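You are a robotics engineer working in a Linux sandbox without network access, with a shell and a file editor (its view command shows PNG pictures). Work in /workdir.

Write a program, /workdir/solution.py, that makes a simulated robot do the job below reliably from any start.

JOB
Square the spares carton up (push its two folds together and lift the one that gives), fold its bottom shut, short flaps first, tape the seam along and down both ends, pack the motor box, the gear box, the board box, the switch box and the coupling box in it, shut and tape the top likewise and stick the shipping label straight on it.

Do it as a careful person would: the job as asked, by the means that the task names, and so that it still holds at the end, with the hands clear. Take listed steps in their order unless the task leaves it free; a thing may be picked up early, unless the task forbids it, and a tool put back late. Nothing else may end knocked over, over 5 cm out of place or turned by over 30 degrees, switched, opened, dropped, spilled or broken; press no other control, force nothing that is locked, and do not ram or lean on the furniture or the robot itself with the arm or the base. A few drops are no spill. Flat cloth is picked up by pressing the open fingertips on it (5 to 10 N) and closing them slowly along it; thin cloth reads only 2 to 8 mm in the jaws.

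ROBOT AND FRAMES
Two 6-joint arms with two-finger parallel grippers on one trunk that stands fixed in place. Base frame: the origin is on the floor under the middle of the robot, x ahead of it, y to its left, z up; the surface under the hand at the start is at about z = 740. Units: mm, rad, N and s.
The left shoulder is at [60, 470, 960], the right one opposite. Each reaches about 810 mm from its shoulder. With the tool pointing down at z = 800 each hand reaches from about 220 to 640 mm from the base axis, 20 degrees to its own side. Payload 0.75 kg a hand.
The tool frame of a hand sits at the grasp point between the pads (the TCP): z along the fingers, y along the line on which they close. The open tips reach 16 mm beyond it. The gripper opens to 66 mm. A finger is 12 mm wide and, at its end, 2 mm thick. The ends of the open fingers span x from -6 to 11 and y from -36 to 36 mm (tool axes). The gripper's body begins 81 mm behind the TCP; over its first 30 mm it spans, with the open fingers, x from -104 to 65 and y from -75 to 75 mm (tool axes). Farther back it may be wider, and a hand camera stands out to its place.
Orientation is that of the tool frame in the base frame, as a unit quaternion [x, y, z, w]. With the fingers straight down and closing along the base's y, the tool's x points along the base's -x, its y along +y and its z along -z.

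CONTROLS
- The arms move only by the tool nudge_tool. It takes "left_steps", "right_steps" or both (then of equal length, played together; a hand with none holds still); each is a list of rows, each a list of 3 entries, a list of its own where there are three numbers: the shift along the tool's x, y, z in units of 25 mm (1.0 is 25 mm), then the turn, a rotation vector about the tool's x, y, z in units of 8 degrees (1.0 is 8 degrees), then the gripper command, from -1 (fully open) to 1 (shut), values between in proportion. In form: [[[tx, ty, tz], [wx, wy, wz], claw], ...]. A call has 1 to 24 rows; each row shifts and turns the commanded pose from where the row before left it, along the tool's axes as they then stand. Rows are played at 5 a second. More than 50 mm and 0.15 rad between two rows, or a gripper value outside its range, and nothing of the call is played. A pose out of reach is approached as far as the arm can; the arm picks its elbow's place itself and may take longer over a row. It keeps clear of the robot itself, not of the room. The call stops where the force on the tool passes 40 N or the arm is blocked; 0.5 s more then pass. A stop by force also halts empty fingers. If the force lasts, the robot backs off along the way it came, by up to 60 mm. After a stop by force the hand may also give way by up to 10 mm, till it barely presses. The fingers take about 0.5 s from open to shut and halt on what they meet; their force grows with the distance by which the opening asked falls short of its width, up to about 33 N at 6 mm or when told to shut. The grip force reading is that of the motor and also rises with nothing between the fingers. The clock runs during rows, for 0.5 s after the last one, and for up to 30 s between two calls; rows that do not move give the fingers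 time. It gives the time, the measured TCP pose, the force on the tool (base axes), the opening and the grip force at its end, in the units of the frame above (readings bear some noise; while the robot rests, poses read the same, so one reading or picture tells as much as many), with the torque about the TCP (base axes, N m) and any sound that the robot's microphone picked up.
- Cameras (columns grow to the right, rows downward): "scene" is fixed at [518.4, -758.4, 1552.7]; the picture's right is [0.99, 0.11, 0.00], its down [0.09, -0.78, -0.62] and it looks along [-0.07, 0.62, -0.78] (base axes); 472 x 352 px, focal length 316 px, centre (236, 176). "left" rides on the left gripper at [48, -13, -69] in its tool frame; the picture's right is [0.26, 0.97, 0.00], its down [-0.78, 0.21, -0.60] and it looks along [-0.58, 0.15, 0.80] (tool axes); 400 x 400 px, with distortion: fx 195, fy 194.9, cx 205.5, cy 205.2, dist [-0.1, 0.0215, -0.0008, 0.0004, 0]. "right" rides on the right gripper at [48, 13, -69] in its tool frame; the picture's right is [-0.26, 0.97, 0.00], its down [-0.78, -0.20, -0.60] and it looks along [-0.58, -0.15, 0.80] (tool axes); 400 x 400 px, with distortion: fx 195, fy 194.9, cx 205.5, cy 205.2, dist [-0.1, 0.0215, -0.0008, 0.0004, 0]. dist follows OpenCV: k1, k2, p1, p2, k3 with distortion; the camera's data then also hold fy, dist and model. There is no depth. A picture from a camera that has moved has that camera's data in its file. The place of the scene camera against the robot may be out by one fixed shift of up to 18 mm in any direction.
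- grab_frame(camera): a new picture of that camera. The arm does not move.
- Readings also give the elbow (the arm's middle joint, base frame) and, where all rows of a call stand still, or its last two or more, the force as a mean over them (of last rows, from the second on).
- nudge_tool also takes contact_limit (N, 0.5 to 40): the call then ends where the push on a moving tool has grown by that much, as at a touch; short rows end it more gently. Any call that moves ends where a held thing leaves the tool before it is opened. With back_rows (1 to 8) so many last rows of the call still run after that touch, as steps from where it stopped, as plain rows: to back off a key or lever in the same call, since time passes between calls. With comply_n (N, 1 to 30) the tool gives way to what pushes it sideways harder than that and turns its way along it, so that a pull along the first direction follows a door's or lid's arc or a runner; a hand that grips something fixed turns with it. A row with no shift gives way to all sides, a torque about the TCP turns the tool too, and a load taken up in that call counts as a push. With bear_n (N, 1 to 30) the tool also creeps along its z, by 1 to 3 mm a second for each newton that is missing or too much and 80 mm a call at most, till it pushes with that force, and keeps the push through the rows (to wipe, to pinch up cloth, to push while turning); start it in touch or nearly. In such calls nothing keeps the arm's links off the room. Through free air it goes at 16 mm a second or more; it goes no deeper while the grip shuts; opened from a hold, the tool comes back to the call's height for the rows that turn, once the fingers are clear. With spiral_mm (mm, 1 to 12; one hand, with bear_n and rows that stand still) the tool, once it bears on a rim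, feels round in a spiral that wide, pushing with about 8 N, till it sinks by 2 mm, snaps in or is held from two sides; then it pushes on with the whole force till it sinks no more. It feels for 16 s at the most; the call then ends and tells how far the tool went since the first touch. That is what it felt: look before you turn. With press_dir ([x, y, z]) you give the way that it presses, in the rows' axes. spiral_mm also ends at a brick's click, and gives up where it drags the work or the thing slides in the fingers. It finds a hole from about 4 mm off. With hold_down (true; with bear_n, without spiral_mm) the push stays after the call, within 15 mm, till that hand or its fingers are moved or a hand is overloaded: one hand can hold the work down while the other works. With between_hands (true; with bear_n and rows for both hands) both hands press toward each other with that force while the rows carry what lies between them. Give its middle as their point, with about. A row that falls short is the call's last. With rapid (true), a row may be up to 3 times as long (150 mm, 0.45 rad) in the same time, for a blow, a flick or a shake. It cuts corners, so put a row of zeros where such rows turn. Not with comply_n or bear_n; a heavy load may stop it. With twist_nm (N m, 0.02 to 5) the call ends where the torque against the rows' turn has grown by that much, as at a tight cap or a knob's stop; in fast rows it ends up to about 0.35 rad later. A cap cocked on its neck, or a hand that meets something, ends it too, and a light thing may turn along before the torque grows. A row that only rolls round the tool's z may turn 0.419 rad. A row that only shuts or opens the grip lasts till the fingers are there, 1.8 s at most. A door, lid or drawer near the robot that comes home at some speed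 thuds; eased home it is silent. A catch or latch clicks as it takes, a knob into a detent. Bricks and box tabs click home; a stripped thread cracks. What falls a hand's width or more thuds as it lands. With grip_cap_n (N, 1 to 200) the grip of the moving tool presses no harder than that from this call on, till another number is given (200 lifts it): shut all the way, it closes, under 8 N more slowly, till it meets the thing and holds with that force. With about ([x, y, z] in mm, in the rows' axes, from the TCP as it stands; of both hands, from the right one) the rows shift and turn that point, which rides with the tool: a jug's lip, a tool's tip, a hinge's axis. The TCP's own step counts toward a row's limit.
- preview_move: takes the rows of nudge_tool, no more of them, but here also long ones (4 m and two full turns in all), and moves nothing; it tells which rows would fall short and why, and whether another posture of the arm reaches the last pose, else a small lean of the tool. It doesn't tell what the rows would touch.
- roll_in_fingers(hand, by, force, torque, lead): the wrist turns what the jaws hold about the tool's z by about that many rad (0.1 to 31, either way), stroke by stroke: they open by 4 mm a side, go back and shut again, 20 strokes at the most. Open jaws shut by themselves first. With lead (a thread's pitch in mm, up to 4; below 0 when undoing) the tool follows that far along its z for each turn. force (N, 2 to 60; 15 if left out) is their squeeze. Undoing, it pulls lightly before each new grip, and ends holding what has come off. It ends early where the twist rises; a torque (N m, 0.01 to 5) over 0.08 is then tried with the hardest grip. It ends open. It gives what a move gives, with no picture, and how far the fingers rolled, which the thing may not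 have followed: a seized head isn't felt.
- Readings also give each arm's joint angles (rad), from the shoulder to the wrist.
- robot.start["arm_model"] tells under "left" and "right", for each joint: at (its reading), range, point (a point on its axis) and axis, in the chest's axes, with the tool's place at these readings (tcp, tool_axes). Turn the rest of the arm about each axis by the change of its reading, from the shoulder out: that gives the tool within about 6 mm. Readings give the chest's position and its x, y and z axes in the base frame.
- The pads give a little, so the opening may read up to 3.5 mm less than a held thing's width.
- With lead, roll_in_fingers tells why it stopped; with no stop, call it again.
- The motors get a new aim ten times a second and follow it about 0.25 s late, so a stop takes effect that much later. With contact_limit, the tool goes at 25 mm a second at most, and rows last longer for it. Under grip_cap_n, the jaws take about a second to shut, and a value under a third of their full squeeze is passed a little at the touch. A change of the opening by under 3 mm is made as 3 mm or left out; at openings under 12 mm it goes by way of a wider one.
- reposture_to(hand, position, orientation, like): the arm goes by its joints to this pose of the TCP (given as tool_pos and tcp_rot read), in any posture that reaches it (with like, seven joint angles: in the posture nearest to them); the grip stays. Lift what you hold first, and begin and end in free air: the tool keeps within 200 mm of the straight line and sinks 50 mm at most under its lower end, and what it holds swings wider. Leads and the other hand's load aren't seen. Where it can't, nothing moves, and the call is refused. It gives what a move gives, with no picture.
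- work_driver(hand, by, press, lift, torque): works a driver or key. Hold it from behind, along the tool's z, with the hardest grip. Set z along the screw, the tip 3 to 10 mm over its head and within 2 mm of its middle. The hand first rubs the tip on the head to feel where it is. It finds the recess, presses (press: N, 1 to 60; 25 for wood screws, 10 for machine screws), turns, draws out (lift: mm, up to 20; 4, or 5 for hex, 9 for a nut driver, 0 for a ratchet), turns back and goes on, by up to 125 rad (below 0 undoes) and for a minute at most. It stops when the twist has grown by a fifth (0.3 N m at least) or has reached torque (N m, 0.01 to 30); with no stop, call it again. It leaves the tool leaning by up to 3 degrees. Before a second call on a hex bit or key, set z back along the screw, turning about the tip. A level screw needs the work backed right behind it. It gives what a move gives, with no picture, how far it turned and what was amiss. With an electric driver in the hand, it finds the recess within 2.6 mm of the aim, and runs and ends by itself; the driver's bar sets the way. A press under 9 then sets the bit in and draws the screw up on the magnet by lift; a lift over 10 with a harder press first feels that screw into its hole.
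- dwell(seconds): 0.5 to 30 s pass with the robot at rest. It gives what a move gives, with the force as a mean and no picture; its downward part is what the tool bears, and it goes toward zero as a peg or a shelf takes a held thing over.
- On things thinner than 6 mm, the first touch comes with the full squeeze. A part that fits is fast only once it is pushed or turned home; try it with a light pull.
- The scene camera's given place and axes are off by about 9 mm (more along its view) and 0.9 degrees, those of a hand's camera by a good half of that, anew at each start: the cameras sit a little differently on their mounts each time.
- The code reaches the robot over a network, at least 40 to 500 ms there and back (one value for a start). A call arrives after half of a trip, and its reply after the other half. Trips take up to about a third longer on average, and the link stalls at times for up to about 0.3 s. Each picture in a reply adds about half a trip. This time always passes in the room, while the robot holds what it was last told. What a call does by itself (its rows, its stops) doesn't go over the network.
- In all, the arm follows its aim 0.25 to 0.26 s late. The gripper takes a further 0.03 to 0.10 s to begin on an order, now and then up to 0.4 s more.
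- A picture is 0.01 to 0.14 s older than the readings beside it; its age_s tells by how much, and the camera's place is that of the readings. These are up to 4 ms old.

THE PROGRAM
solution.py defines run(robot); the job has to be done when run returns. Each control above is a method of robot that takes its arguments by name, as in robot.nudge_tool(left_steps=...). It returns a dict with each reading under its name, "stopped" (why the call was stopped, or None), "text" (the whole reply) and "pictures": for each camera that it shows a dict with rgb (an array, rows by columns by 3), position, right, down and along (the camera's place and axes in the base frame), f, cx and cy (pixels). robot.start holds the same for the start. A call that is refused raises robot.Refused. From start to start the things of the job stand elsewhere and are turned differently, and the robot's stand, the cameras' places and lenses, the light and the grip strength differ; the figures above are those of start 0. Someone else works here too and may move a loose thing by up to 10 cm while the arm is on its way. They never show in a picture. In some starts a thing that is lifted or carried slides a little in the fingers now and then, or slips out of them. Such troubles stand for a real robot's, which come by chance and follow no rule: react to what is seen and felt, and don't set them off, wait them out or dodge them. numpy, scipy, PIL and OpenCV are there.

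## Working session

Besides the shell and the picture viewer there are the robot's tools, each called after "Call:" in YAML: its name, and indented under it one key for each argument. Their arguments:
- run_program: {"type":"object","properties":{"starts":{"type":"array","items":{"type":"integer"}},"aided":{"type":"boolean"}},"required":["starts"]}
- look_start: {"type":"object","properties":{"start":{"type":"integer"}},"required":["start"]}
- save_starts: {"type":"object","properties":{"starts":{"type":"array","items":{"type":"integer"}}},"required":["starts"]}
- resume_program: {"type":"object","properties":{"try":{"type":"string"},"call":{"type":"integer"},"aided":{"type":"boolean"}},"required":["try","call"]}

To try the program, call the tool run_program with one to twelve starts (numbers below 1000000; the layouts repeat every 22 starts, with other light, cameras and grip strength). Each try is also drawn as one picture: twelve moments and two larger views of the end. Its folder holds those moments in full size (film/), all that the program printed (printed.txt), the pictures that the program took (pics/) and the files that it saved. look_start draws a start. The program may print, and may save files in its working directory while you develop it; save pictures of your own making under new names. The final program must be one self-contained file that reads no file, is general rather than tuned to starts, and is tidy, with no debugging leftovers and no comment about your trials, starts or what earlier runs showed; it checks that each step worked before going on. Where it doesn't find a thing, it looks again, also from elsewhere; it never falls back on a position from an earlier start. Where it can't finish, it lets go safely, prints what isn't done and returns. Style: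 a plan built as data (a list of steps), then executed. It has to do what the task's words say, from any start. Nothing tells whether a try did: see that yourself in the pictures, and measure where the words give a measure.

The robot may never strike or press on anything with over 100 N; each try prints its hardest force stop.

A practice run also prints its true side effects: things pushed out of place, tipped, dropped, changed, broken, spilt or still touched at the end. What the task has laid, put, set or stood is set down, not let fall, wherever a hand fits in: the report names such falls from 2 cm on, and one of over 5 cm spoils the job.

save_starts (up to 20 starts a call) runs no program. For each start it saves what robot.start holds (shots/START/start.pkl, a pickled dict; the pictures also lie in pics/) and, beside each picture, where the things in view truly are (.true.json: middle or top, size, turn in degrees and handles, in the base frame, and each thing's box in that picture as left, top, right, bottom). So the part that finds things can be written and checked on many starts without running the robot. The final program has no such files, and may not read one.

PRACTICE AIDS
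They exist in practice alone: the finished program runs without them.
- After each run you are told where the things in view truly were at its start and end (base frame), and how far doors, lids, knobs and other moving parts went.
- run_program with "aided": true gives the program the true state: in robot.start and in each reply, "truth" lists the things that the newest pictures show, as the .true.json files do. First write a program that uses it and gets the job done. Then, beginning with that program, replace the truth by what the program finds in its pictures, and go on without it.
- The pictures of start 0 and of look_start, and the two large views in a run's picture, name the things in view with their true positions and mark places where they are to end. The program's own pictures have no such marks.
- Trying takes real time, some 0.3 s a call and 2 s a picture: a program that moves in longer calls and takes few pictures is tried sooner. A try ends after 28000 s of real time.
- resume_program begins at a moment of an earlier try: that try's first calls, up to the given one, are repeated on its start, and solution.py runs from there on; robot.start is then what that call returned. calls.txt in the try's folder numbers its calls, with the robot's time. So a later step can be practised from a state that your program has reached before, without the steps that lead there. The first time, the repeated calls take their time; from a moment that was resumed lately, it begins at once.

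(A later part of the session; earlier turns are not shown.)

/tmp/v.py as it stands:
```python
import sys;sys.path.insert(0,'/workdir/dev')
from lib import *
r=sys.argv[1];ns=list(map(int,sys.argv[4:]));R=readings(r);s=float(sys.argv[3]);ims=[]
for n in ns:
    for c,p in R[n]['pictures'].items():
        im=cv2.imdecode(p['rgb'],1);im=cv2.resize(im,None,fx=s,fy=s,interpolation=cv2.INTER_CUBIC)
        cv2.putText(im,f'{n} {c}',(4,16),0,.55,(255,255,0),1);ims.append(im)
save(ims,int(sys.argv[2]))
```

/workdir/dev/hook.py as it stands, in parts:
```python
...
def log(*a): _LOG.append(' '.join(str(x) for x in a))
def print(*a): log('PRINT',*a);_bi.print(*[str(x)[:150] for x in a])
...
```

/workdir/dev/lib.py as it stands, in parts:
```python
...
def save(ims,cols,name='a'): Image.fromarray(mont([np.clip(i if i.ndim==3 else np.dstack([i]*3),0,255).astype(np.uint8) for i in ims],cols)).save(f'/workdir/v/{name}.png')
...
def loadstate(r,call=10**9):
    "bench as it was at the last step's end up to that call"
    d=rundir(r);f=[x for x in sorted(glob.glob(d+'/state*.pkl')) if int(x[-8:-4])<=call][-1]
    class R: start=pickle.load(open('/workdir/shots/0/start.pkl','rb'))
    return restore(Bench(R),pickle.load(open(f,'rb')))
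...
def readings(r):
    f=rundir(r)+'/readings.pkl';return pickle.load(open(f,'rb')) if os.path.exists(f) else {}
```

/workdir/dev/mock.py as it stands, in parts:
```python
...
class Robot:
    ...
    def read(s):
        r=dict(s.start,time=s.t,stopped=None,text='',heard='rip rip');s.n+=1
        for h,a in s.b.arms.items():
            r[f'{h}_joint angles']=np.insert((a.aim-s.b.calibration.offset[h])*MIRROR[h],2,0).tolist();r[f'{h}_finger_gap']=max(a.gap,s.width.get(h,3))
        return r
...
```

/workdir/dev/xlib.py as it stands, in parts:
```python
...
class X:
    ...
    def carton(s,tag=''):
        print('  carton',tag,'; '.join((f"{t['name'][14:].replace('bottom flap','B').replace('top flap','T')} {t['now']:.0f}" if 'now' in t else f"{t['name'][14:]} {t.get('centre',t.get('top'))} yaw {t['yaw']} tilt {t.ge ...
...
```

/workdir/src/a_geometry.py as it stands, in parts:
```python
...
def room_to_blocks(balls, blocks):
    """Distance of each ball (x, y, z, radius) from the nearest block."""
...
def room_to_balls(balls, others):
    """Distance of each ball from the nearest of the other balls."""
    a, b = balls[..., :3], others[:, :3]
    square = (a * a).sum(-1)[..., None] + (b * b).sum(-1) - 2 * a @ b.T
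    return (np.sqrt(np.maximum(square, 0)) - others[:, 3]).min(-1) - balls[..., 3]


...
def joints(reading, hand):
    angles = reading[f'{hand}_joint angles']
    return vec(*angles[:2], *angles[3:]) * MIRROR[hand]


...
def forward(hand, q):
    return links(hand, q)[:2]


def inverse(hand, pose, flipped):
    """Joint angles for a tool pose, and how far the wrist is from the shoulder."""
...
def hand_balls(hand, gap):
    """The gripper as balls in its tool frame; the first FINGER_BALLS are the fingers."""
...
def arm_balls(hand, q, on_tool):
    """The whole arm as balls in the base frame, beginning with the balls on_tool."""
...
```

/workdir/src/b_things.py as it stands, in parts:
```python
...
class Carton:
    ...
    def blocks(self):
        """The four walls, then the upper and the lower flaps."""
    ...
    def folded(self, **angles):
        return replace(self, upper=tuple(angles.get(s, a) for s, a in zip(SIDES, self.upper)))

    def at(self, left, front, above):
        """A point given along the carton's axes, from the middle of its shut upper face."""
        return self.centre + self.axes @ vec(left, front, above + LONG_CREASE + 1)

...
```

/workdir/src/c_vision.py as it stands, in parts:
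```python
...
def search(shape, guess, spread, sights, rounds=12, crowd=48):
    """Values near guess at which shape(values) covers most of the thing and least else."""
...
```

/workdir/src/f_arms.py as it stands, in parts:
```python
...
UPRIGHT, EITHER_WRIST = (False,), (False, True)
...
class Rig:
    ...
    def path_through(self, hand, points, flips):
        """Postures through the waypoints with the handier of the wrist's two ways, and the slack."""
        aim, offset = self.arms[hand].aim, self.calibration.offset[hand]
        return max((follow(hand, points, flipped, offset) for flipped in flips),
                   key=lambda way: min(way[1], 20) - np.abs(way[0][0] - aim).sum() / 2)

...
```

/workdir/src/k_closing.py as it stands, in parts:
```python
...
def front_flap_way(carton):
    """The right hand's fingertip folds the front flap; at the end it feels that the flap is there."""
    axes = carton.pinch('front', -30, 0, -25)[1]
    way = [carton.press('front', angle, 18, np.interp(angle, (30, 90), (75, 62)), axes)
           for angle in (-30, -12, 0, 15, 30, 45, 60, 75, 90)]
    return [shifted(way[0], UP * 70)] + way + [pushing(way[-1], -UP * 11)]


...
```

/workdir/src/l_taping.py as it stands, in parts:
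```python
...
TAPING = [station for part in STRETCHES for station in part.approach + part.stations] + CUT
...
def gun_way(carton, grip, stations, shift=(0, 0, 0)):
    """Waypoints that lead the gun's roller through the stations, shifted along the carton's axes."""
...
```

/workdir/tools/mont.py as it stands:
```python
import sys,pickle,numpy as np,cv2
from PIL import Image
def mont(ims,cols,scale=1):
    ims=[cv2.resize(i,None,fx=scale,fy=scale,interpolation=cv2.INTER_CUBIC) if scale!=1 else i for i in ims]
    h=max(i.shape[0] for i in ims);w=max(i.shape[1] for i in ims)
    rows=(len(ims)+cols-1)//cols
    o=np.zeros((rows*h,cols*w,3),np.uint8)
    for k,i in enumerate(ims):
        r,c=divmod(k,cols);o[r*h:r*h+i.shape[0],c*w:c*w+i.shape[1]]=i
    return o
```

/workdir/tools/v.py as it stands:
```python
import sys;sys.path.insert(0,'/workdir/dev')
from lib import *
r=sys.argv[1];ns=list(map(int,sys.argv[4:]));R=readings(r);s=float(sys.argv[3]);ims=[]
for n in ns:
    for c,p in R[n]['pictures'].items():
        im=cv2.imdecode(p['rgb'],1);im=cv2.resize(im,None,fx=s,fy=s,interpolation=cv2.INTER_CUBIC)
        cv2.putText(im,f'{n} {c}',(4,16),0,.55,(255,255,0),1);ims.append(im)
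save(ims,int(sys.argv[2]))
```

```bash
cd /workdir; cat > /tmp/t2.py <<'E'
exec(open('/workdir/dev/lib.py').read())
import re
for d in sorted(glob.glob('runs/10[89]*')):
    L=open(d+'/log.txt').read().split('\n')
    idx=[i for i,l in enumerate(L) if l.startswith('== fold the')]
    for i in idx[3::4]:
        n=int(re.search(r'call (\d+)',L[i])[1]);b=loadstate(d[5:],n);c=b.carton
        R=readings(d[5:]);r=[R[k] for k in sorted(R) if k<=n and 'left_joint angles' in R[k]][-1]
        q=joints(r,'left')+b.calibration.offset['left'];B=arm_balls('left',q,hand_balls('left',0))
        out=[]
        for a in (30,45,60,75):
            rm=room_to_blocks(B,[c.folded(front=a).blocks()[6]]);out.append(f'{rm.min():.0f}/{rm.argmin()}')
        way=front_flap_way(c);P=b.path_through('right',way,EITHER_WRIST)[0];o2=[]
        for w in way[5:10]:
            qq=inverse('right',w,P[0][4]<0)[0];BB=arm_balls('right',qq,hand_balls('right',0));rm=room_to_balls(BB,B);o2.append(f'{rm.min():.0f}/{rm.argmin()}')
            rm=room_to_blocks(BB[42:],c.folded(front=0).blocks()[[0,1,2,3]]);
        res=next((l for l in L[i:i+6] if 'STOP' in l or '| r lag' in l and '| l' in l),'')
        print(d[5:],int(c.shut_below),'tcpL',((forward('left',q)[0]-c.at(0,0,0))@c.axes).round(),out,o2,'flip',int(P[0][4]<0),int(q[4]<0),'STOP' if 'STOP' in res else re.findall(r'r lag\S+',res))
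E
python /tmp/t2.py
```

```text
108_start22 0 tcpL [ 66. -26.  15.] ['18/49', '19/49', '16/32', '14/26'] ['83/5', '70/5', '60/5', '54/5', '53/5'] flip 0 0 ['r lag(10,-5,2)']
108_start25 0 tcpL [ 69. -90.  31.] ['83/49', '73/49', '74/49', '81/32'] ['136/11', '125/5', '116/5', '112/5', '114/5'] flip 0 0 STOP
108_start27 0 tcpL [ 71. -37.  16.] ['36/49', '31/49', '31/32', '27/26'] ['95/5', '81/5', '71/5', '65/5', '64/5'] flip 0 0 ['r lag(2,-5,3)']
108_start27 1 tcpL [ 74. -41.  16.] ['35/49', '31/49', '32/32', '29/32'] ['98/5', '85/5', '75/5', '70/5', '69/5'] flip 0 0 ['r lag(2,-1,1)']
108_start28 0 tcpL [ 68.  11. -13.] ['-14/43', '-9/44', '-12/30', '-14/32'] ['64/5', '54/5', '47/5', '41/5', '36/5'] flip 0 0 ['r lag(-4,0,-9)']
108_start29 0 tcpL [ 68. -29.  16.] ['22/49', '22/49', '19/32', '17/26'] ['85/5', '73/5', '63/5', '57/5', '56/5'] flip 0 0 ['r lag(10,-9,0)']
108_start29 1 tcpL [ 79. -30.  18.] ['28/49', '29/49', '19/32', '17/26'] ['92/5', '80/5', '70/5', '63/5', '63/5'] flip 0 0 ['r lag(2,-2,2)']
108_start31 0 tcpL [ 73. -19.  17.] ['16/49', '22/31', '6/32', '6/26'] ['80/5', '68/5', '58/5', '52/5', '51/5'] flip 0 0 ['r lag(7,-4,0)']
108_start31 1 tcpL [ 76. -37.  20.] ['37/49', '34/49', '29/32', '27/26'] ['97/5', '84/5', '74/5', '67/5', '67/5'] flip 0 0 ['r lag(9,16,38)']
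108_start33 0 tcpL [ 76. -50.  19.] ['50/49', '44/49', '44/32', '40/26'] ['107/5', '94/5', '84/5', '77/5', '77/5'] flip 0 0 ['r lag(-5,-7,1)']
108_start35 0 tcpL [ 72. -39.  16.] ['34/49', '30/49', '30/32', '28/26'] ['97/5', '83/5', '74/5', '68/5', '67/5'] flip 0 0 ['r lag(0,-6,1)']
108_start35 1 tcpL [ 78. -34.  19.] ['32/49', '31/49', '24/32', '22/26'] ['95/5', '82/5', '72/5', '66/5', '66/5'] flip 0 0 ['r lag(-2,-2,0)']
108_start36 0 tcpL [ 75. -25.  18.] ['21/49', '24/49', '13/32', '12/26'] ['85/5', '73/5', '63/5', '57/5', '57/5'] flip 0 0 ['r lag(5,-4,0)']
108_start36 1 tcpL [ 79. -35.  19.] ['31/49', '30/49', '24/32', '22/26'] ['96/5', '83/5', '74/5', '68/5', '68/5'] flip 0 0 ['r lag(1,0,1)']
108_start37 0 tcpL [ 69. -25.  15.] ['17/49', '20/49', '13/32', '12/26'] ['83/5', '70/5', '61/5', '55/5', '54/5'] flip 0 0 ['r lag(8,-4,0)']
108_start37 1 tcpL [ 77. -39.  17.] ['35/49', '32/49', '29/32', '27/26'] ['99/5', '86/5', '76/5', '70/5', '70/5'] flip 0 0 ['r lag(4,-2,1)']
108_start39 0 tcpL [ 72. -29.  16.] ['22/49', '23/49', '18/32', '16/26'] ['88/5', '75/5', '65/5', '60/5', '59/5'] flip 0 0 ['r lag(5,-1,1)']
108_start39 1 tcpL [ 76. -39.  18.] ['33/49', '31/49', '28/32', '26/26'] ['97/5', '84/5', '74/5', '69/5', '68/5'] flip 0 0 ['r lag(4,3,1)']
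108_start46 0 tcpL [ 68. -38.  16.] ['29/49', '26/49', '28/32', '26/26'] ['93/5', '80/5', '70/5', '65/5', '64/5'] flip 0 0 ['r lag(4,-3,2)']
108_start46 1 tcpL [ 76. -33.  19.] ['30/49', '30/49', '23/32', '21/26'] ['93/5', '80/5', '70/5', '64/5', '64/5'] flip 0 0 ['r lag(0,0,1)']
109_start25 0 tcpL [ 70. -34.  18.] ['24/49', '24/49', '22/32', '21/26'] ['89/5', '77/5', '67/5', '62/5', '61/5'] flip 0 0 ['r lag(8,-4,1)']
109_start25 1 tcpL [ 78. -41.  19.] ['36/49', '33/49', '31/32', '29/26'] ['100/5', '87/5', '78/5', '72/5', '72/5'] flip 0 0 ['r lag(1,-4,1)']
109_start26 0 tcpL [ 70. -23.  17.] ['16/49', '20/49', '10/32', '10/26'] ['81/5', '69/5', '59/5', '53/5', '52/5'] flip 0 0 ['r lag(8,-3,-1)']
109_start26 1 tcpL [ 77. -41.  19.] ['35/49', '32/49', '30/32', '28/26'] ['99/5', '86/5', '77/5', '71/5', '71/5'] flip 0 0 ['r lag(5,3,0)']
109_start28 0 tcpL [ 71. -32.  13.] ['22/49', '20/49', '20/32', '17/32'] ['89/5', '77/5', '67/5', '61/5', '60/5'] flip 0 0 ['r lag(8,-7,2)']
109_start28 1 tcpL [ 77. -36.  15.] ['30/49', '28/49', '25/32', '22/26'] ['96/5', '84/5', '74/5', '68/5', '67/5'] flip 0 0 ['r lag(2,2,4)']
109_start31 0 tcpL [ 66. -41.  17.] ['30/49', '26/49', '31/32', '28/32'] ['94/5', '81/5', '71/5', '66/5', '66/5'] flip 0 0 ['r lag(8,-8,5)']
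109_start32 0 tcpL [ 73. -29.  16.] ['22/49', '23/49', '17/32', '16/26'] ['88/5', '75/5', '66/5', '60/5', '59/5'] flip 0 0 ['r lag(10,-6,-1)']
109_start32 1 tcpL [ 75. -37.  18.] ['31/49', '29/49', '26/32', '24/26'] ['95/5', '82/5', '73/5', '67/5', '66/5'] flip 0 0 STOP
109_start33 0 tcpL [ 75. -23.  17.] ['20/49', '24/49', '11/32', '10/26'] ['85/5', '72/5', '63/5', '56/5', '56/5'] flip 0 0 ['r lag(5,-2,-1)']
109_start33 1 tcpL [ 79. -39.  20.] ['36/49', '34/49', '29/32', '27/26'] ['100/5', '87/5', '77/5', '71/5', '71/5'] flip 0 0 STOP
109_start38 0 tcpL [ 67. -42.  17.] ['32/49', '28/49', '33/32', '30/32'] ['96/5', '83/5', '73/5', '67/5', '67/5'] flip 0 0 ['r lag(9,4,23)']
109_start40 0 tcpL [ 72. -36.  16.] ['29/49', '27/49', '26/32', '23/26'] ['93/5', '80/5', '70/5', '65/5', '64/5'] flip 0 0 ['r lag(6,-4,2)']
109_start40 1 tcpL [ 75. -42.  18.] ['36/49', '33/49', '32/32', '30/26'] ['100/5', '87/5', '77/5', '72/5', '71/5'] flip 0 0 ['r lag(2,1,2)']
109_start41 0 tcpL [ 72. -30.  16.] ['23/49', '23/49', '18/32', '17/26'] ['88/5', '76/5', '66/5', '60/5', '59/5'] flip 0 0 ['r lag(10,-5,-1)']
109_start41 1 tcpL [ 74. -42.  18.] ['36/49', '32/49', '32/32', '30/26'] ['99/5', '86/5', '77/5', '71/5', '71/5'] flip 0 0 ['r lag(4,0,1)']
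109_start44 0 tcpL [ 65. -38.  16.] ['29/49', '25/49', '29/32', '26/26'] ['91/5', '78/5', '68/5', '63/5', '62/5'] flip 0 0 ['r lag(11,-3,6)']
```

```bash
cd /workdir; cat > /tmp/t3.py <<'E'
exec(open('/workdir/dev/lib.py').read())
b=loadstate('109_start31',310);print(b.site,b.carton.centre,b.carton.yaw,b.gun_grip,b.calibration.offset['right']*57.3)
for s in TAPING:
    print(s,[round(b.path_through('right',gun_way(b.carton,b.gun_grip,[(s[0],s[1],s[2]+k)]),UPRIGHT)[1]) for k in (0,3,6,9,15)])
E
python /tmp/t3.py; sed -n '/^def follow/,/^PLATFORM/p' src/a_geometry.py | head -30; grep -E "see \[|site" runs/109_start31/log.txt | tail -16 | cut -c1-150; python tools/v.py 109_start44 3 2 357 360 363 364 365 2>&1 | tail -3; ls runs/109_start44/pics | awk -F_ '$1>=355 && $1<=366' | grep png
```

```text
[ 443.3 -184.8  129.2] [ 429.5 -175.7  877.5] 126.16832911534831 [-53.6  -1.8  -4.1  52.2  -0.7] [-0.3 -0.   0.2 -0.7 -1.5 -1.7]
(-170, 62, 70) [82, 76, 71, 65, 55]
(-160, -10, 84) [108, 103, 97, 92, 82]
(-136, -46, 86) [134, 129, 124, 119, 109]
(-136, -4, 86) [107, 103, 99, 94, 85]
(-150, 30, 80) [91, 86, 81, 76, 67]
(-112, 12, 76) [114, 110, 107, 103, 97]
(-50, 12, 76) [115, 114, 113, 112, 109]
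(-56, 12, 76) [115, 114, 112, 111, 108]
(10, 12, 74) [108, 109, 110, 111, 113]
(4, 12, 74) [109, 110, 111, 112, 113]
(70, 12, 72) [90, 94, 97, 101, 107]
(64, 12, 72) [92, 96, 99, 102, 108]
(116, 12, 70) [70, 75, 80, 85, 95]
(150, 22, 44) [6, 10, 15, 20, 29]
(154, -6, 24) [-13, -10, -6, -2, 7]
(136, -16, 20) [-2, 2, 5, 9, 18]
(136, -46, 20) [3, 7, 12, 16, 26]
(152, 10, 36) [-1, 3, 7, 11, 21]
(110, 70, 52) [16, 18, 21, 25, 32]
(50, 80, 58) [42, 44, 45, 47, 51]
def follow(hand, poses, flipped, offset):
    """Postures along straight moves through the poses, and about how many mm they have to spare."""
    fine = [poses[0]] + [p for a, b in zip(poses, poses[1:]) for p in between(a, b, 30, 0.15)]
    path, spans = zip(*(inverse(hand, pose, flipped) for pose in fine))
    path = np.array(path)
    jump = np.abs(np.diff(path, axis=0)).max(initial=0)
    read = path - offset
    spare = min((read - LOWEST).min() - 0.03, (HIGHEST - read).min() - 0.03,
                np.abs(read[:, 4]).min() - 0.12, 0.8 - jump)
    return path, min(spare * 200, REACH - max(spans))


def joint_torques(hand, q, forces):
    """Joint torques (N m) of forces given as (point, force, number of joints that bear it)."""
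    _, _, elbow, wrist, hinges = links(hand, q)
    pivots = [SHOULDER[hand]] * 2 + [elbow] + [wrist] * 3
    torque = np.zeros(6)
    for point, force, count in forces:
        for j in range(count):
            torque[j] += cross(point - pivots[j], force) @ hinges[j] / 1000
    return torque


def hand_balls(hand, gap):
    """The gripper as balls in its tool frame; the first FINGER_BALLS are the fingers."""
    balls = []
    for z, side in itertools.product((13, 4, -6, -18, -32, -46, -62), (-1, 1)):
        share = min(1, (TIP - z) / 64)
        radius = 1 + 10 * share
        spread = (6 + 22 * share if z > -55 else 19) - radius
  #237 see [ 424.8 -141.7  129.2   58. ] -> [ 433.6 -129.5  139.8   47.1] front [ 348.  -141.2  877.5] | truth  [342, -137, 876] y-41.0 t90; backW 132
  #240 see [ 433.6 -129.5  139.8   47.1] -> [ 433.9 -127.2  137.9   48.7] front [ 348.1 -138.4  877.5] | truth  [342, -137, 876] y-41.0 t90; backW 132
  #248 see [ 424.2 -128.   129.2   48.7] -> [ 424.8 -129.9  128.4   50.3] front [ 338.2 -129.2  877.5] | truth  [332, -127, 876] y-51.0 t90; backB -6;
   cpu 1 site [ 443.3 -184.8  129.2]
  #250 see [ 424.8 -129.9  128.4   50.3] -> [ 424.7 -129.8  128.4   50.3] front [ 338.2 -129.2  877.5] | truth  [332, -127, 876] y-51.0 t90; backB -6;
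  #254 see [ 424.7 -129.8  128.4   50.3] -> [ 425.8 -129.8  128.4   51.1] front [ 339.2 -130.2  877.5] | truth  [332, -127, 876] y-51.0 t90; backB -6;
   cpu 1 site [ 443.3 -184.8  129.2]
  #272 see [ 444.1 -183.3  128.4   90. ] -> [ 441.1 -181.5  127.8   86. ] front [ 368.9 -230.   877.5] | truth  [362, -227, 876] y-53.0 t90; backB -6;
   cpu 0 site [ 443.3 -184.8  129.2]
  #289 see [ 444.6 -186.3  127.8   90. ] -> [ 437.5 -178.   129.8   90. ] front [ 370.7 -233.7  877.5] | truth  [364, -228, 877] y-50.0 t90; backB 90;
   cpu 1 site [ 443.3 -184.8  129.2]
  #298 see [ 437.5 -178.   129.8   90. ] -> [ 429.5 -175.7  126.2   90. ] front [ 359.3 -227.1  877.5] | truth  [353, -223, 876] y-53.0 t90; backB 90;
   cpu 0 site [ 443.3 -184.8  129.2]
   cpu 0 site [ 443.3 -184.8  129.2]
   cpu 0 site [ 443.3 -184.8  129.2]
PRINT not done: tape the bottom; put the tape gun back; check the tape on the bottom; choose a site for packing; turn the carton over; spread the long
357_right.png
364_right.png
```

```bash
cd /workdir; cat src/d_calibration.py src/e_survey.py; sed -n 1,60p src/h_prepare.py
```

```text
# ------------------------------------------------------------- calibration

JOINT_DOUBT = np.radians([1.2, 0.6, 0.6, 3.5, 2.0, 2.0])
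MOUNT_DOUBT = vec(4, 4, 10, 0.008, 0.008, 0.008)
SCENE_DOUBT = vec(12, 12, 25, 0.014, 0.014, 0.014)
FLAT_OPENING = 2.0


def fingers(gap):
    """Each finger's tapered end as eight corners in the tool frame."""
    s = FINGER_SHAPE
    ends = ((TIP, s[0:2], s[2:4]), (-48, s[4:6], s[6:8]))
    return [np.array([(x, side * (gap / 2 + y), z) for z, xs, ys in ends for x in xs for y in ys])
            for side in (-1, 1)]


def nudged(pose, change):
    """A pose shifted and turned in its own axes by six numbers."""
    return compose(pose, (change[:3], spin(change[3:])))


def flat_carton(values):
    return corners(Carton.lying(*values, FLAT_OPENING).blocks())


def find_camera(sight, pieces, spread, reaches):
    """The camera's pose from the outline of a thing whose place is taken as known."""
    start = sight.view.pose

    def shape(change):
        shift, axes = compose(start, invert(nudged(start, change)))
        return [shift + piece @ axes.T for piece in pieces]

    match = fit(shape, np.zeros(6), spread, [sight], reaches)
    return nudged(start, match.values), match


def pose_gauge(pose, match, slop):
    """Function that gives a pose's weighted distance from a measured one."""
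    scatter = np.linalg.inv(match.information + np.diag(vec(1, 1, 1, 1e5, 1e5, 1e5) / 1e6))
    weights = np.linalg.cholesky(np.linalg.inv(scatter + np.diag(slop ** 2))).T
    back = invert(pose)

    def gauge(other):
        shift, axes = compose(back, other)
        return weights @ np.r_[shift, cv2.Rodrigues(axes)[0][:, 0]]
    return gauge


class Calibration:
    """The errors of the joint readings and of the cameras' places."""

    def __init__(self, start):
        told = {name: View(start, name).pose for name in start['pictures']}
        self.told = {hand: compose(invert(forward(hand, joints(start, hand))), told[hand])
                     for hand in HANDS}
        self.told['scene'] = told['scene']
        self.adopt(np.zeros(30))

    def adopt(self, z):
        self.z = z
        self.offset = {hand: z[6 * i:6 * i + 6] * JOINT_DOUBT for i, hand in enumerate(HANDS)}
        self.mount = {hand: nudged(self.told[hand], z[12 + 6 * i:18 + 6 * i] * MOUNT_DOUBT)
                      for i, hand in enumerate(HANDS)}
        self.scene = nudged(self.told['scene'], z[24:30] * SCENE_DOUBT)

    def camera(self, view):
        """The true pose of the camera that took a view."""
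        if view.camera == 'scene':
            return self.scene
        hand = view.camera
        return compose(forward(hand, view.joints[hand] + self.offset[hand]), self.mount[hand])

    def place(self, view):
        """Give a view its camera's pose, and hide the arms in it."""
        view.pose, view.hidden, view.colours = self.camera(view), view.border.copy(), {}
        doubt = 1 if self.z.any() else 3
        for hand in HANDS:
            q, gap = view.joints[hand] + self.offset[hand], view.gaps[hand]
            if hand == view.camera:
                position, axes = forward(hand, q)
                pieces = [np.vstack([finger, finger[4:] - UP * 14]) for finger in fingers(gap)]
                view.hide_pieces([position + piece @ axes.T for piece in pieces], 5 * doubt)
            else:
                view.hide_balls(arm_balls(hand, q, hand_balls(hand, gap)), 5 * doubt)
        return view

    def finger_gauge(self, hand, views):
        """The hand camera's mount, from the fingers: they alone are colourless in every view."""
        chroma = np.max([np.linalg.norm(np.diff(view.rgb), axis=2) for view in views], axis=0)
        merged = copy.copy(views[0])
        merged.rgb = np.dstack([np.minimum(chroma, 90), 0 * chroma, 0 * chroma])
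        merged.pose, merged.hidden = self.told[hand], merged.border
        beyond = ramp(chroma, 14, 28)
        pose, match = find_camera(Sight(merged, 1 - beyond, beyond), fingers(merged.gaps[hand]),
                                  MOUNT_DOUBT, (28, 14, 7, 4, 2))
        if not match.good(0.3, 60):
            raise Failed(f'the {hand} camera does not see its fingers')
        return pose_gauge(pose, match, vec(0.3, 0.3, 0.3, 0.004, 0.004, 0.004))

    def solve(self, views, flat):
        """Fit all errors to views of the flat carton; gives the carton's x, y and yaw."""
        mounts = {hand: self.finger_gauge(hand, [view for view in views if view.camera == hand])
                  for hand in HANDS}
        for reaches in ((36, 18, 9, 4, 3), (10, 5, 3, 2), (4, 2)):
            gauges = []
            for view in views:
                view.pose = self.camera(view)
                pose, match = find_camera(Sight.of(view, 'card'), flat_carton(flat),
                                          vec(25, 25, 25, 0.08, 0.08, 0.08), reaches)
                slop = vec(1, 1, 1, 0.002, 0.002, 0.002) * (0.1 if view.camera == 'scene' else 1)
                if match.good(0.4, 40):
                    gauges.append((view, pose_gauge(pose, match, slop)))
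            assumed = vec(*flat[:2], 0), yawed(flat[2])

            def errors(z):
                self.adopt(z[:30])
                x, y, yaw = flat + z[30:]
                back = compose(assumed, invert((vec(x, y, 0), yawed(yaw))))
                seen = [gauge(compose(back, self.camera(view))) for view, gauge in gauges]
                seen += [mounts[hand](self.mount[hand]) for hand in HANDS]
                return np.concatenate([e / (1 + e @ e / 30) ** 0.25 for e in seen]
                                      + [z[:30], z[30:] / 30])

            z = least_squares(errors, np.r_[self.z, 0, 0, 0], method='lm', xtol=1e-3, ftol=1e-4).x
            self.adopt(z[:30])
            flat = flat + z[30:]
        used = [view.camera for view, _ in gauges]
        if min(used.count(hand) for hand in HANDS) < 3 or 'scene' not in used:
            raise Failed('too few clear views of the flat carton')
        return flat


# ------------------------------------------------------------------ survey

CELL = 5.0
GRID = np.stack(np.meshgrid(np.arange(150, 900, CELL), np.arange(-1200, 700, CELL),
                            indexing='ij'), axis=-1)


def top_view(views, colour, height):
    """Map of how much a colour is seen at each GRID cell, at a height over the table."""
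    total, weight = np.zeros(GRID.shape[:2]), np.full(GRID.shape[:2], 0.02)
    for view in views:
        rays = vec(*GRID[0, 0], TABLE + height) - view.pose[0]
        lens = np.array([[view.focal, 0, view.middle[0]], [0, view.focal, view.middle[1]],
                         [0, 0, 1]])
        warp = lens @ view.pose[1].T @ np.column_stack([(0, CELL, 0), (CELL, 0, 0), rays])
        shown, seen = (cv2.warpPerspective(image.astype(np.float32), warp, GRID.shape[1::-1],
                                           flags=cv2.INTER_LINEAR | cv2.WARP_INVERSE_MAP)
                       for image in (view.hidden == 0, view.colour(colour)))
        x, y = GRID[:, :1, 0] - view.pose[0][0], GRID[:1, :, 1] - view.pose[0][1]
        distance = np.sqrt(x * x + y * y + rays[2] ** 2)
        ahead = view.pose[1][0, 2] * x + view.pose[1][1, 2] * y + view.pose[1][2, 2] * rays[2] > 0
        trust = np.maximum(-rays[2] / distance - 0.25, 0) * 500 / distance * (shown > 0.99) * ahead
        total += trust * seen
        weight += trust
    return total / weight


def smooth(chart, width):
    return cv2.GaussianBlur(chart, (0, 0), width / CELL / 3)


def peak(chart):
    index = np.unravel_index(chart.argmax(), chart.shape)
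    return GRID[index], chart[index]


def cells_near(blocks, distance):
    """Mask of the cells within a distance of the blocks' footprints."""
    mask = np.ones(GRID.shape[:2], np.uint8)
    for points in corners(blocks):
        cells = np.rint((points[:, :2] - GRID[0, 0]) / CELL).astype(np.int32)
        cv2.fillConvexPoly(mask, cv2.convexHull(cells[:, ::-1].copy()), 0)
    return cv2.distanceTransform(mask, cv2.DIST_L2, 5) * CELL <= distance


def cell_value(chart, points):
    index = (np.asarray(points)[..., :2] - GRID[0, 0]) / CELL
    return map_coordinates(chart, np.moveaxis(np.atleast_2d(index), -1, 0), float, 1)


def largest_patch(mask):
    _, labels, stats, _ = cv2.connectedComponentsWithStats(mask.astype(np.uint8))
    return labels == 1 + stats[1:, cv2.CC_STAT_AREA].argmax() if mask.any() else mask


def table_depth(bare):
    """How far each cell lies inside the table's edge (below 0: outside it)."""
    patch = cv2.morphologyEx((bare > 0.55).astype(np.uint8), cv2.MORPH_OPEN, np.ones((8, 8)))
    if patch.sum() * CELL ** 2 < 1e5:
        raise Failed('the table is not in view')
    top = np.zeros(patch.shape, np.uint8)
    cv2.fillConvexPoly(top, cv2.convexHull(cv2.findNonZero(patch)), 1)
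    return (cv2.distanceTransform(top, cv2.DIST_L2, 5)
            - cv2.distanceTransform(1 - top, cv2.DIST_L2, 5)) * CELL


def best_views(views, point, count):
    """The views that show a point unhidden, from nearest and from most steeply above."""
    def merit(view):
        ray = view.pose[0] - point
        around = view.project(point + 35 * np.array([heading(a) for a in range(0, 360, 45)]))
        shown = (view.sample(view.hidden, around, 1) == 0).mean()
        return shown ** 3 * view.focal * ray[2] / (ray @ ray)
    return [view for view in sorted(views, key=merit, reverse=True)[:count] if merit(view) > 0.03]


def find_flat_carton(views):
    patch = largest_patch((top_view(views, 'card', 10) > 0.5) & (GRID[..., 0] < 720))
    if patch.sum() * CELL ** 2 < 2e4:
        raise Failed('no flat carton in view')
    guess = np.r_[GRID[patch].mean(0) + (0, WIDTH / 2), 90]
    match = locate(flat_carton, guess, (45, 45, 18), [Sight.of(view, 'card') for view in views])
    if not match.good(0.4, 40):
        raise Failed('the flat carton does not show clearly')
    return match.values


def find_gun(views, allowed):
    """The lying tape gun's x, y and yaw, or None."""
    red = top_view(views, 'red', 50) * allowed
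    ring = smooth(top_view(views, 'tape', 50), 130)
    hub, strength = peak(smooth(red, 60) * ring)
    views = best_views(views, vec(*hub, TABLE + 50), 2)
    if strength < 0.03 or not views:
        return None
    yaw = max(range(0, 360, 5), key=lambda a: cell_value(
        red, [hub - heading(a + 10)[:2] * r for r in range(80, 190, 10)]).sum())
    guess = np.r_[hub - (yawed(yaw) @ ROLL)[:2], yaw]
    return locate_in_any(lambda v: gun_red_parts(gun_lying(*v)), guess, (10, 10, 6),
                         [Sight.of(view, 'red') for view in views], 0.5, 30)


def find_label(views, allowed):
    """The label's x, y and yaw on its feeder, or None."""
    dark = top_view(views, 'dark', 65) * allowed
    centre, strength = peak(smooth(top_view(views, 'white', FEEDER_SIZE[2]) * allowed, 70)
                            * smooth(dark, 150))
    views = best_views(views, vec(*centre, TABLE + FEEDER_SIZE[2]), 2)
    if strength < 0.03 or not views:
        return None
    return locate_in_any(lambda v: [corners(label_block(*v))], np.r_[centre, 0], (12, 12, 20),
                         [Sight.of(view, 'white') for view in views], 0.5, 22)


def find_leaflet(views, bare, depth):
    """A block round the leaflet that stands at the back of the table, in a list."""
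    white = (smooth(top_view(views, 'white', 0), 90) > 0.3) & (bare < 0.15)
    white &= (GRID[..., 0] > 550) & (depth > 100).any(0)
    patch = largest_patch(cv2.morphologyEx(white.astype(np.uint8), cv2.MORPH_OPEN, np.ones((9, 9))))
    if patch.sum() * CELL ** 2 < 1.5e4:
        return []
    centre, size, angle = cv2.minAreaRect(GRID[patch].astype(np.float32))
    return [box_block(size + (270,), *centre, angle)]


def box_sight(view, colour):
    other = np.max([view.colour(name) for name in ('table', 'card', 'blue', 'yellow', 'green', 'red')
                    if name != colour], axis=0)
    inside = np.maximum(view.colour(colour), view.colour('pale') * (1 - other))
    inside = cv2.morphologyEx(inside, cv2.MORPH_CLOSE, np.ones((5, 5)))
    return Sight(view, inside, 1 - inside)


def find_box(name, views, allowed, sizes):
    """The block of a box that lies with one of the sizes, the likeliest first; or None."""
    colour, height = BOXES[name][0], sizes[0][2]
    chart = top_view(views, colour, height * 0.8)
    chart = smooth(chart * allowed, 40) - 0.7 * smooth(chart, 150)
    chart *= ramp(smooth(top_view(views, 'table', height / 2), 25), 0.7, 0.1)
    chart *= ramp(smooth(top_view(views, 'table', 0), 200), 0, 0.35)
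    for _ in range(5):
        centre, strength = peak(chart)
        near = best_views(views, vec(*centre, TABLE + height), 2)
        if strength < 0.12 or not near:
            return None
        sights, found = [box_sight(view, colour) for view in near], []
        for size in sizes:
            match = locate(lambda v: [corners(box_block(size, *v))], np.r_[centre, 0, TABLE],
                           (9, 9, 60, 2), sights)
            if abs(match.values[3] - TABLE) < 14 and (match.good(0.55, 18) or match.good(0.4, 55)):
                merit = match.agreeing / match.total - abs(match.values[3] - TABLE) / 60
                found.append((merit + 0.15 * (size is sizes[0]), box_block(size, *match.values[:3])))
        if found:
            return max(found, key=lambda f: f[0])[1]
        chart[np.linalg.norm(GRID - centre, axis=2) < 45] = 0
    return None


# ------------------------------------------------------ steps: preparation

def varied_postures(bench, hand, target, count):
    """Postures that all show the target to the hand's camera, yet differ in every joint."""
    toward, choices = bearing(SHOULDER[hand] - target), []
    for attempt in range(3000):
        if len(choices) > 80:
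            break
        yaw, dip, distance, roll = bench.random.uniform((-75, 35, 290, -2.2),
                                                        (75, 80, 480 + attempt / 10, 2.2))
        point = looking(hand, target + heading(toward + yaw, -dip) * distance, target, roll)
        path, slack = bench.path_through(hand, [point], [bench.random.random() < 0.4])
        if slack > 30 and bench.room(hand, path, OPEN).min() > 35:
            choices.append(path[0])
    if not choices:
        raise Failed(f'the {hand} camera cannot get near the carton')
    chosen = [bench.arms[hand].aim]
    for _ in range(count):
        def merit(q):
            differences = np.abs(np.array(chosen) - q) * vec(2, 1, 1, 1, 1.5, 0.8)
            novelty = np.linalg.norm(differences[1:], axis=1).min(initial=1.8)
            return novelty - 0.5 * np.abs(q - chosen[-1]).max()
        chosen.append(max(choices, key=merit))
    return chosen[1:]


def calibrate(bench):
    """Learn the errors of the joints and cameras from several views of the flat carton."""
    for hand in HANDS:
        bench.rest(hand)
    try:
        flat = find_flat_carton([bench.look('scene')])
    except Failed:
        flat = find_flat_carton([bench.peek(vec(450, -330, TABLE), 350), bench.look('scene')])
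        bench.rest('right')
    bench.put_carton(Carton.lying(*flat, FLAT_OPENING))
    views = []
    for hand in HANDS:
        for q in varied_postures(bench, hand, bench.carton.centre, 5):
            bench.travel(hand, q, OPEN)
            views.append(bench.look(hand))
        bench.rest(hand)
    views.append(bench.look('scene'))
    if norm((find_flat_carton(views[-1:]) - flat) * (1, 1, 3)) > 8:
        raise Failed('the carton was moved meanwhile')
    calibration = copy.copy(bench.calibration)
    flat = calibration.solve(views, flat)
    for hand, arm in bench.arms.items():
        arm.aim = arm.aim + calibration.offset[hand] - bench.calibration.offset[hand]
    bench.calibration = calibration
    bench.put_carton(Carton.lying(*flat, FLAT_OPENING))


def survey(bench):
    """Find the table's edges, the tape gun, the label and the boxes."""
    y, views = bench.carton.centre[1], [bench.look('scene')]
    targets = {'right': [(450, y - 560), (520, y - 250)], 'left': [(560, y + 250), (480, 170)]}
    for spread in (0, 90):
```

```bash
cd /workdir; sed -n 60,95p src/h_prepare.py; sed -n 40,60p dev/lib.py; cat > /tmp/t4.py <<'E'
exec(open('/workdir/dev/lib.py').read())
def pics(r,lo,hi):
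    out=[]
    for n,x in readings(r).items():
        if lo<=n<=hi:
            for c,p in x.get('pictures',{}).items(): out.append((n,c,p['rgb'] if p['rgb'].ndim==3 else cv2.imdecode(p['rgb'],1)))
    return out
P=pics('109_start44',357,365);print([(n,c) for n,c,_ in P])
Q=[p for p in pics('109_start30',0,67) if p[1]=='scene'];print([(n,c) for n,c,_ in Q])
S=[p for p in pics('109_start34',34,60)];print([(n,c) for n,c,_ in S])
save([cv2.resize(p[2],(472,400)) for p in P[-3:]+Q[:3]+S[:6]],3)
E
python /tmp/t4.py
```

```text
    for spread in (0, 90):
        for hand, places in targets.items():
            for place in places:
                target = vec(*(place + bench.random.uniform(-spread, spread, 2)), TABLE)
                views.append(bench.peek(target, hand=hand))
            bench.rest(hand)
        missing = take_stock(bench, views)
        if not missing:
            del bench.things['unseen']
            return
    raise Failed('not found: ' + ', '.join(missing))


def take_stock(bench, views):
    """Enter what the views show into the bench; gives the names of what they do not show."""
    for name in ('gun', 'feeder', *BOXES):
        bench.things.pop(name, None)
    bare = top_view(views, 'table', 0)
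    bench.depth = table_depth(bare)
    bench.things['leaflet'] = find_leaflet(views, bare, bench.depth)
    gun = find_gun(views, bench.depth > 0)
    if gun is not None:
        bench.put_gun(gun)
        bench.gun_home = gun
    label = find_label(views, (bench.depth > 10) & ~cells_near(bench.loose(), 0))
    if label is not None:
        bench.put_label(label)
    for name, (_, size) in BOXES.items():
        bench.see_box(name, views, 0, [size])
    clutter = smooth(top_view(views, 'clutter', 0), 30) > 0.5
    bench.clear = (bench.depth > 0) & (~clutter | cells_near(bench.loose(), 45))
    return [name for name in ('gun', 'feeder', *BOXES) if name not in bench.things]
        rd={**rd,**x}
        for cam,p in rd['pictures'].items():
            if lo<=n<=hi:
                v=b.calibration.place(View({**rd,'pictures':{cam:{**p,'rgb':cv2.imdecode(p['rgb'],1)}}},cam));v.n=n;out.append(v)
    return out
def readings(r):
    f=rundir(r)+'/readings.pkl';return pickle.load(open(f,'rb')) if os.path.exists(f) else {}
[(357, 'scene'), (358, 'scene'), (360, 'left'), (364, 'right')]
[(5, 'scene'), (8, 'scene'), (36, 'scene'), (37, 'scene'), (39, 'scene'), (42, 'scene'), (67, 'scene')]
[(34, 'scene'), (36, 'right'), (38, 'right'), (41, 'left'), (43, 'left'), (46, 'right'), (48, 'right'), (51, 'left'), (53, 'left'), (55, 'scene'), (57, 'right'), (59, 'right')]
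```

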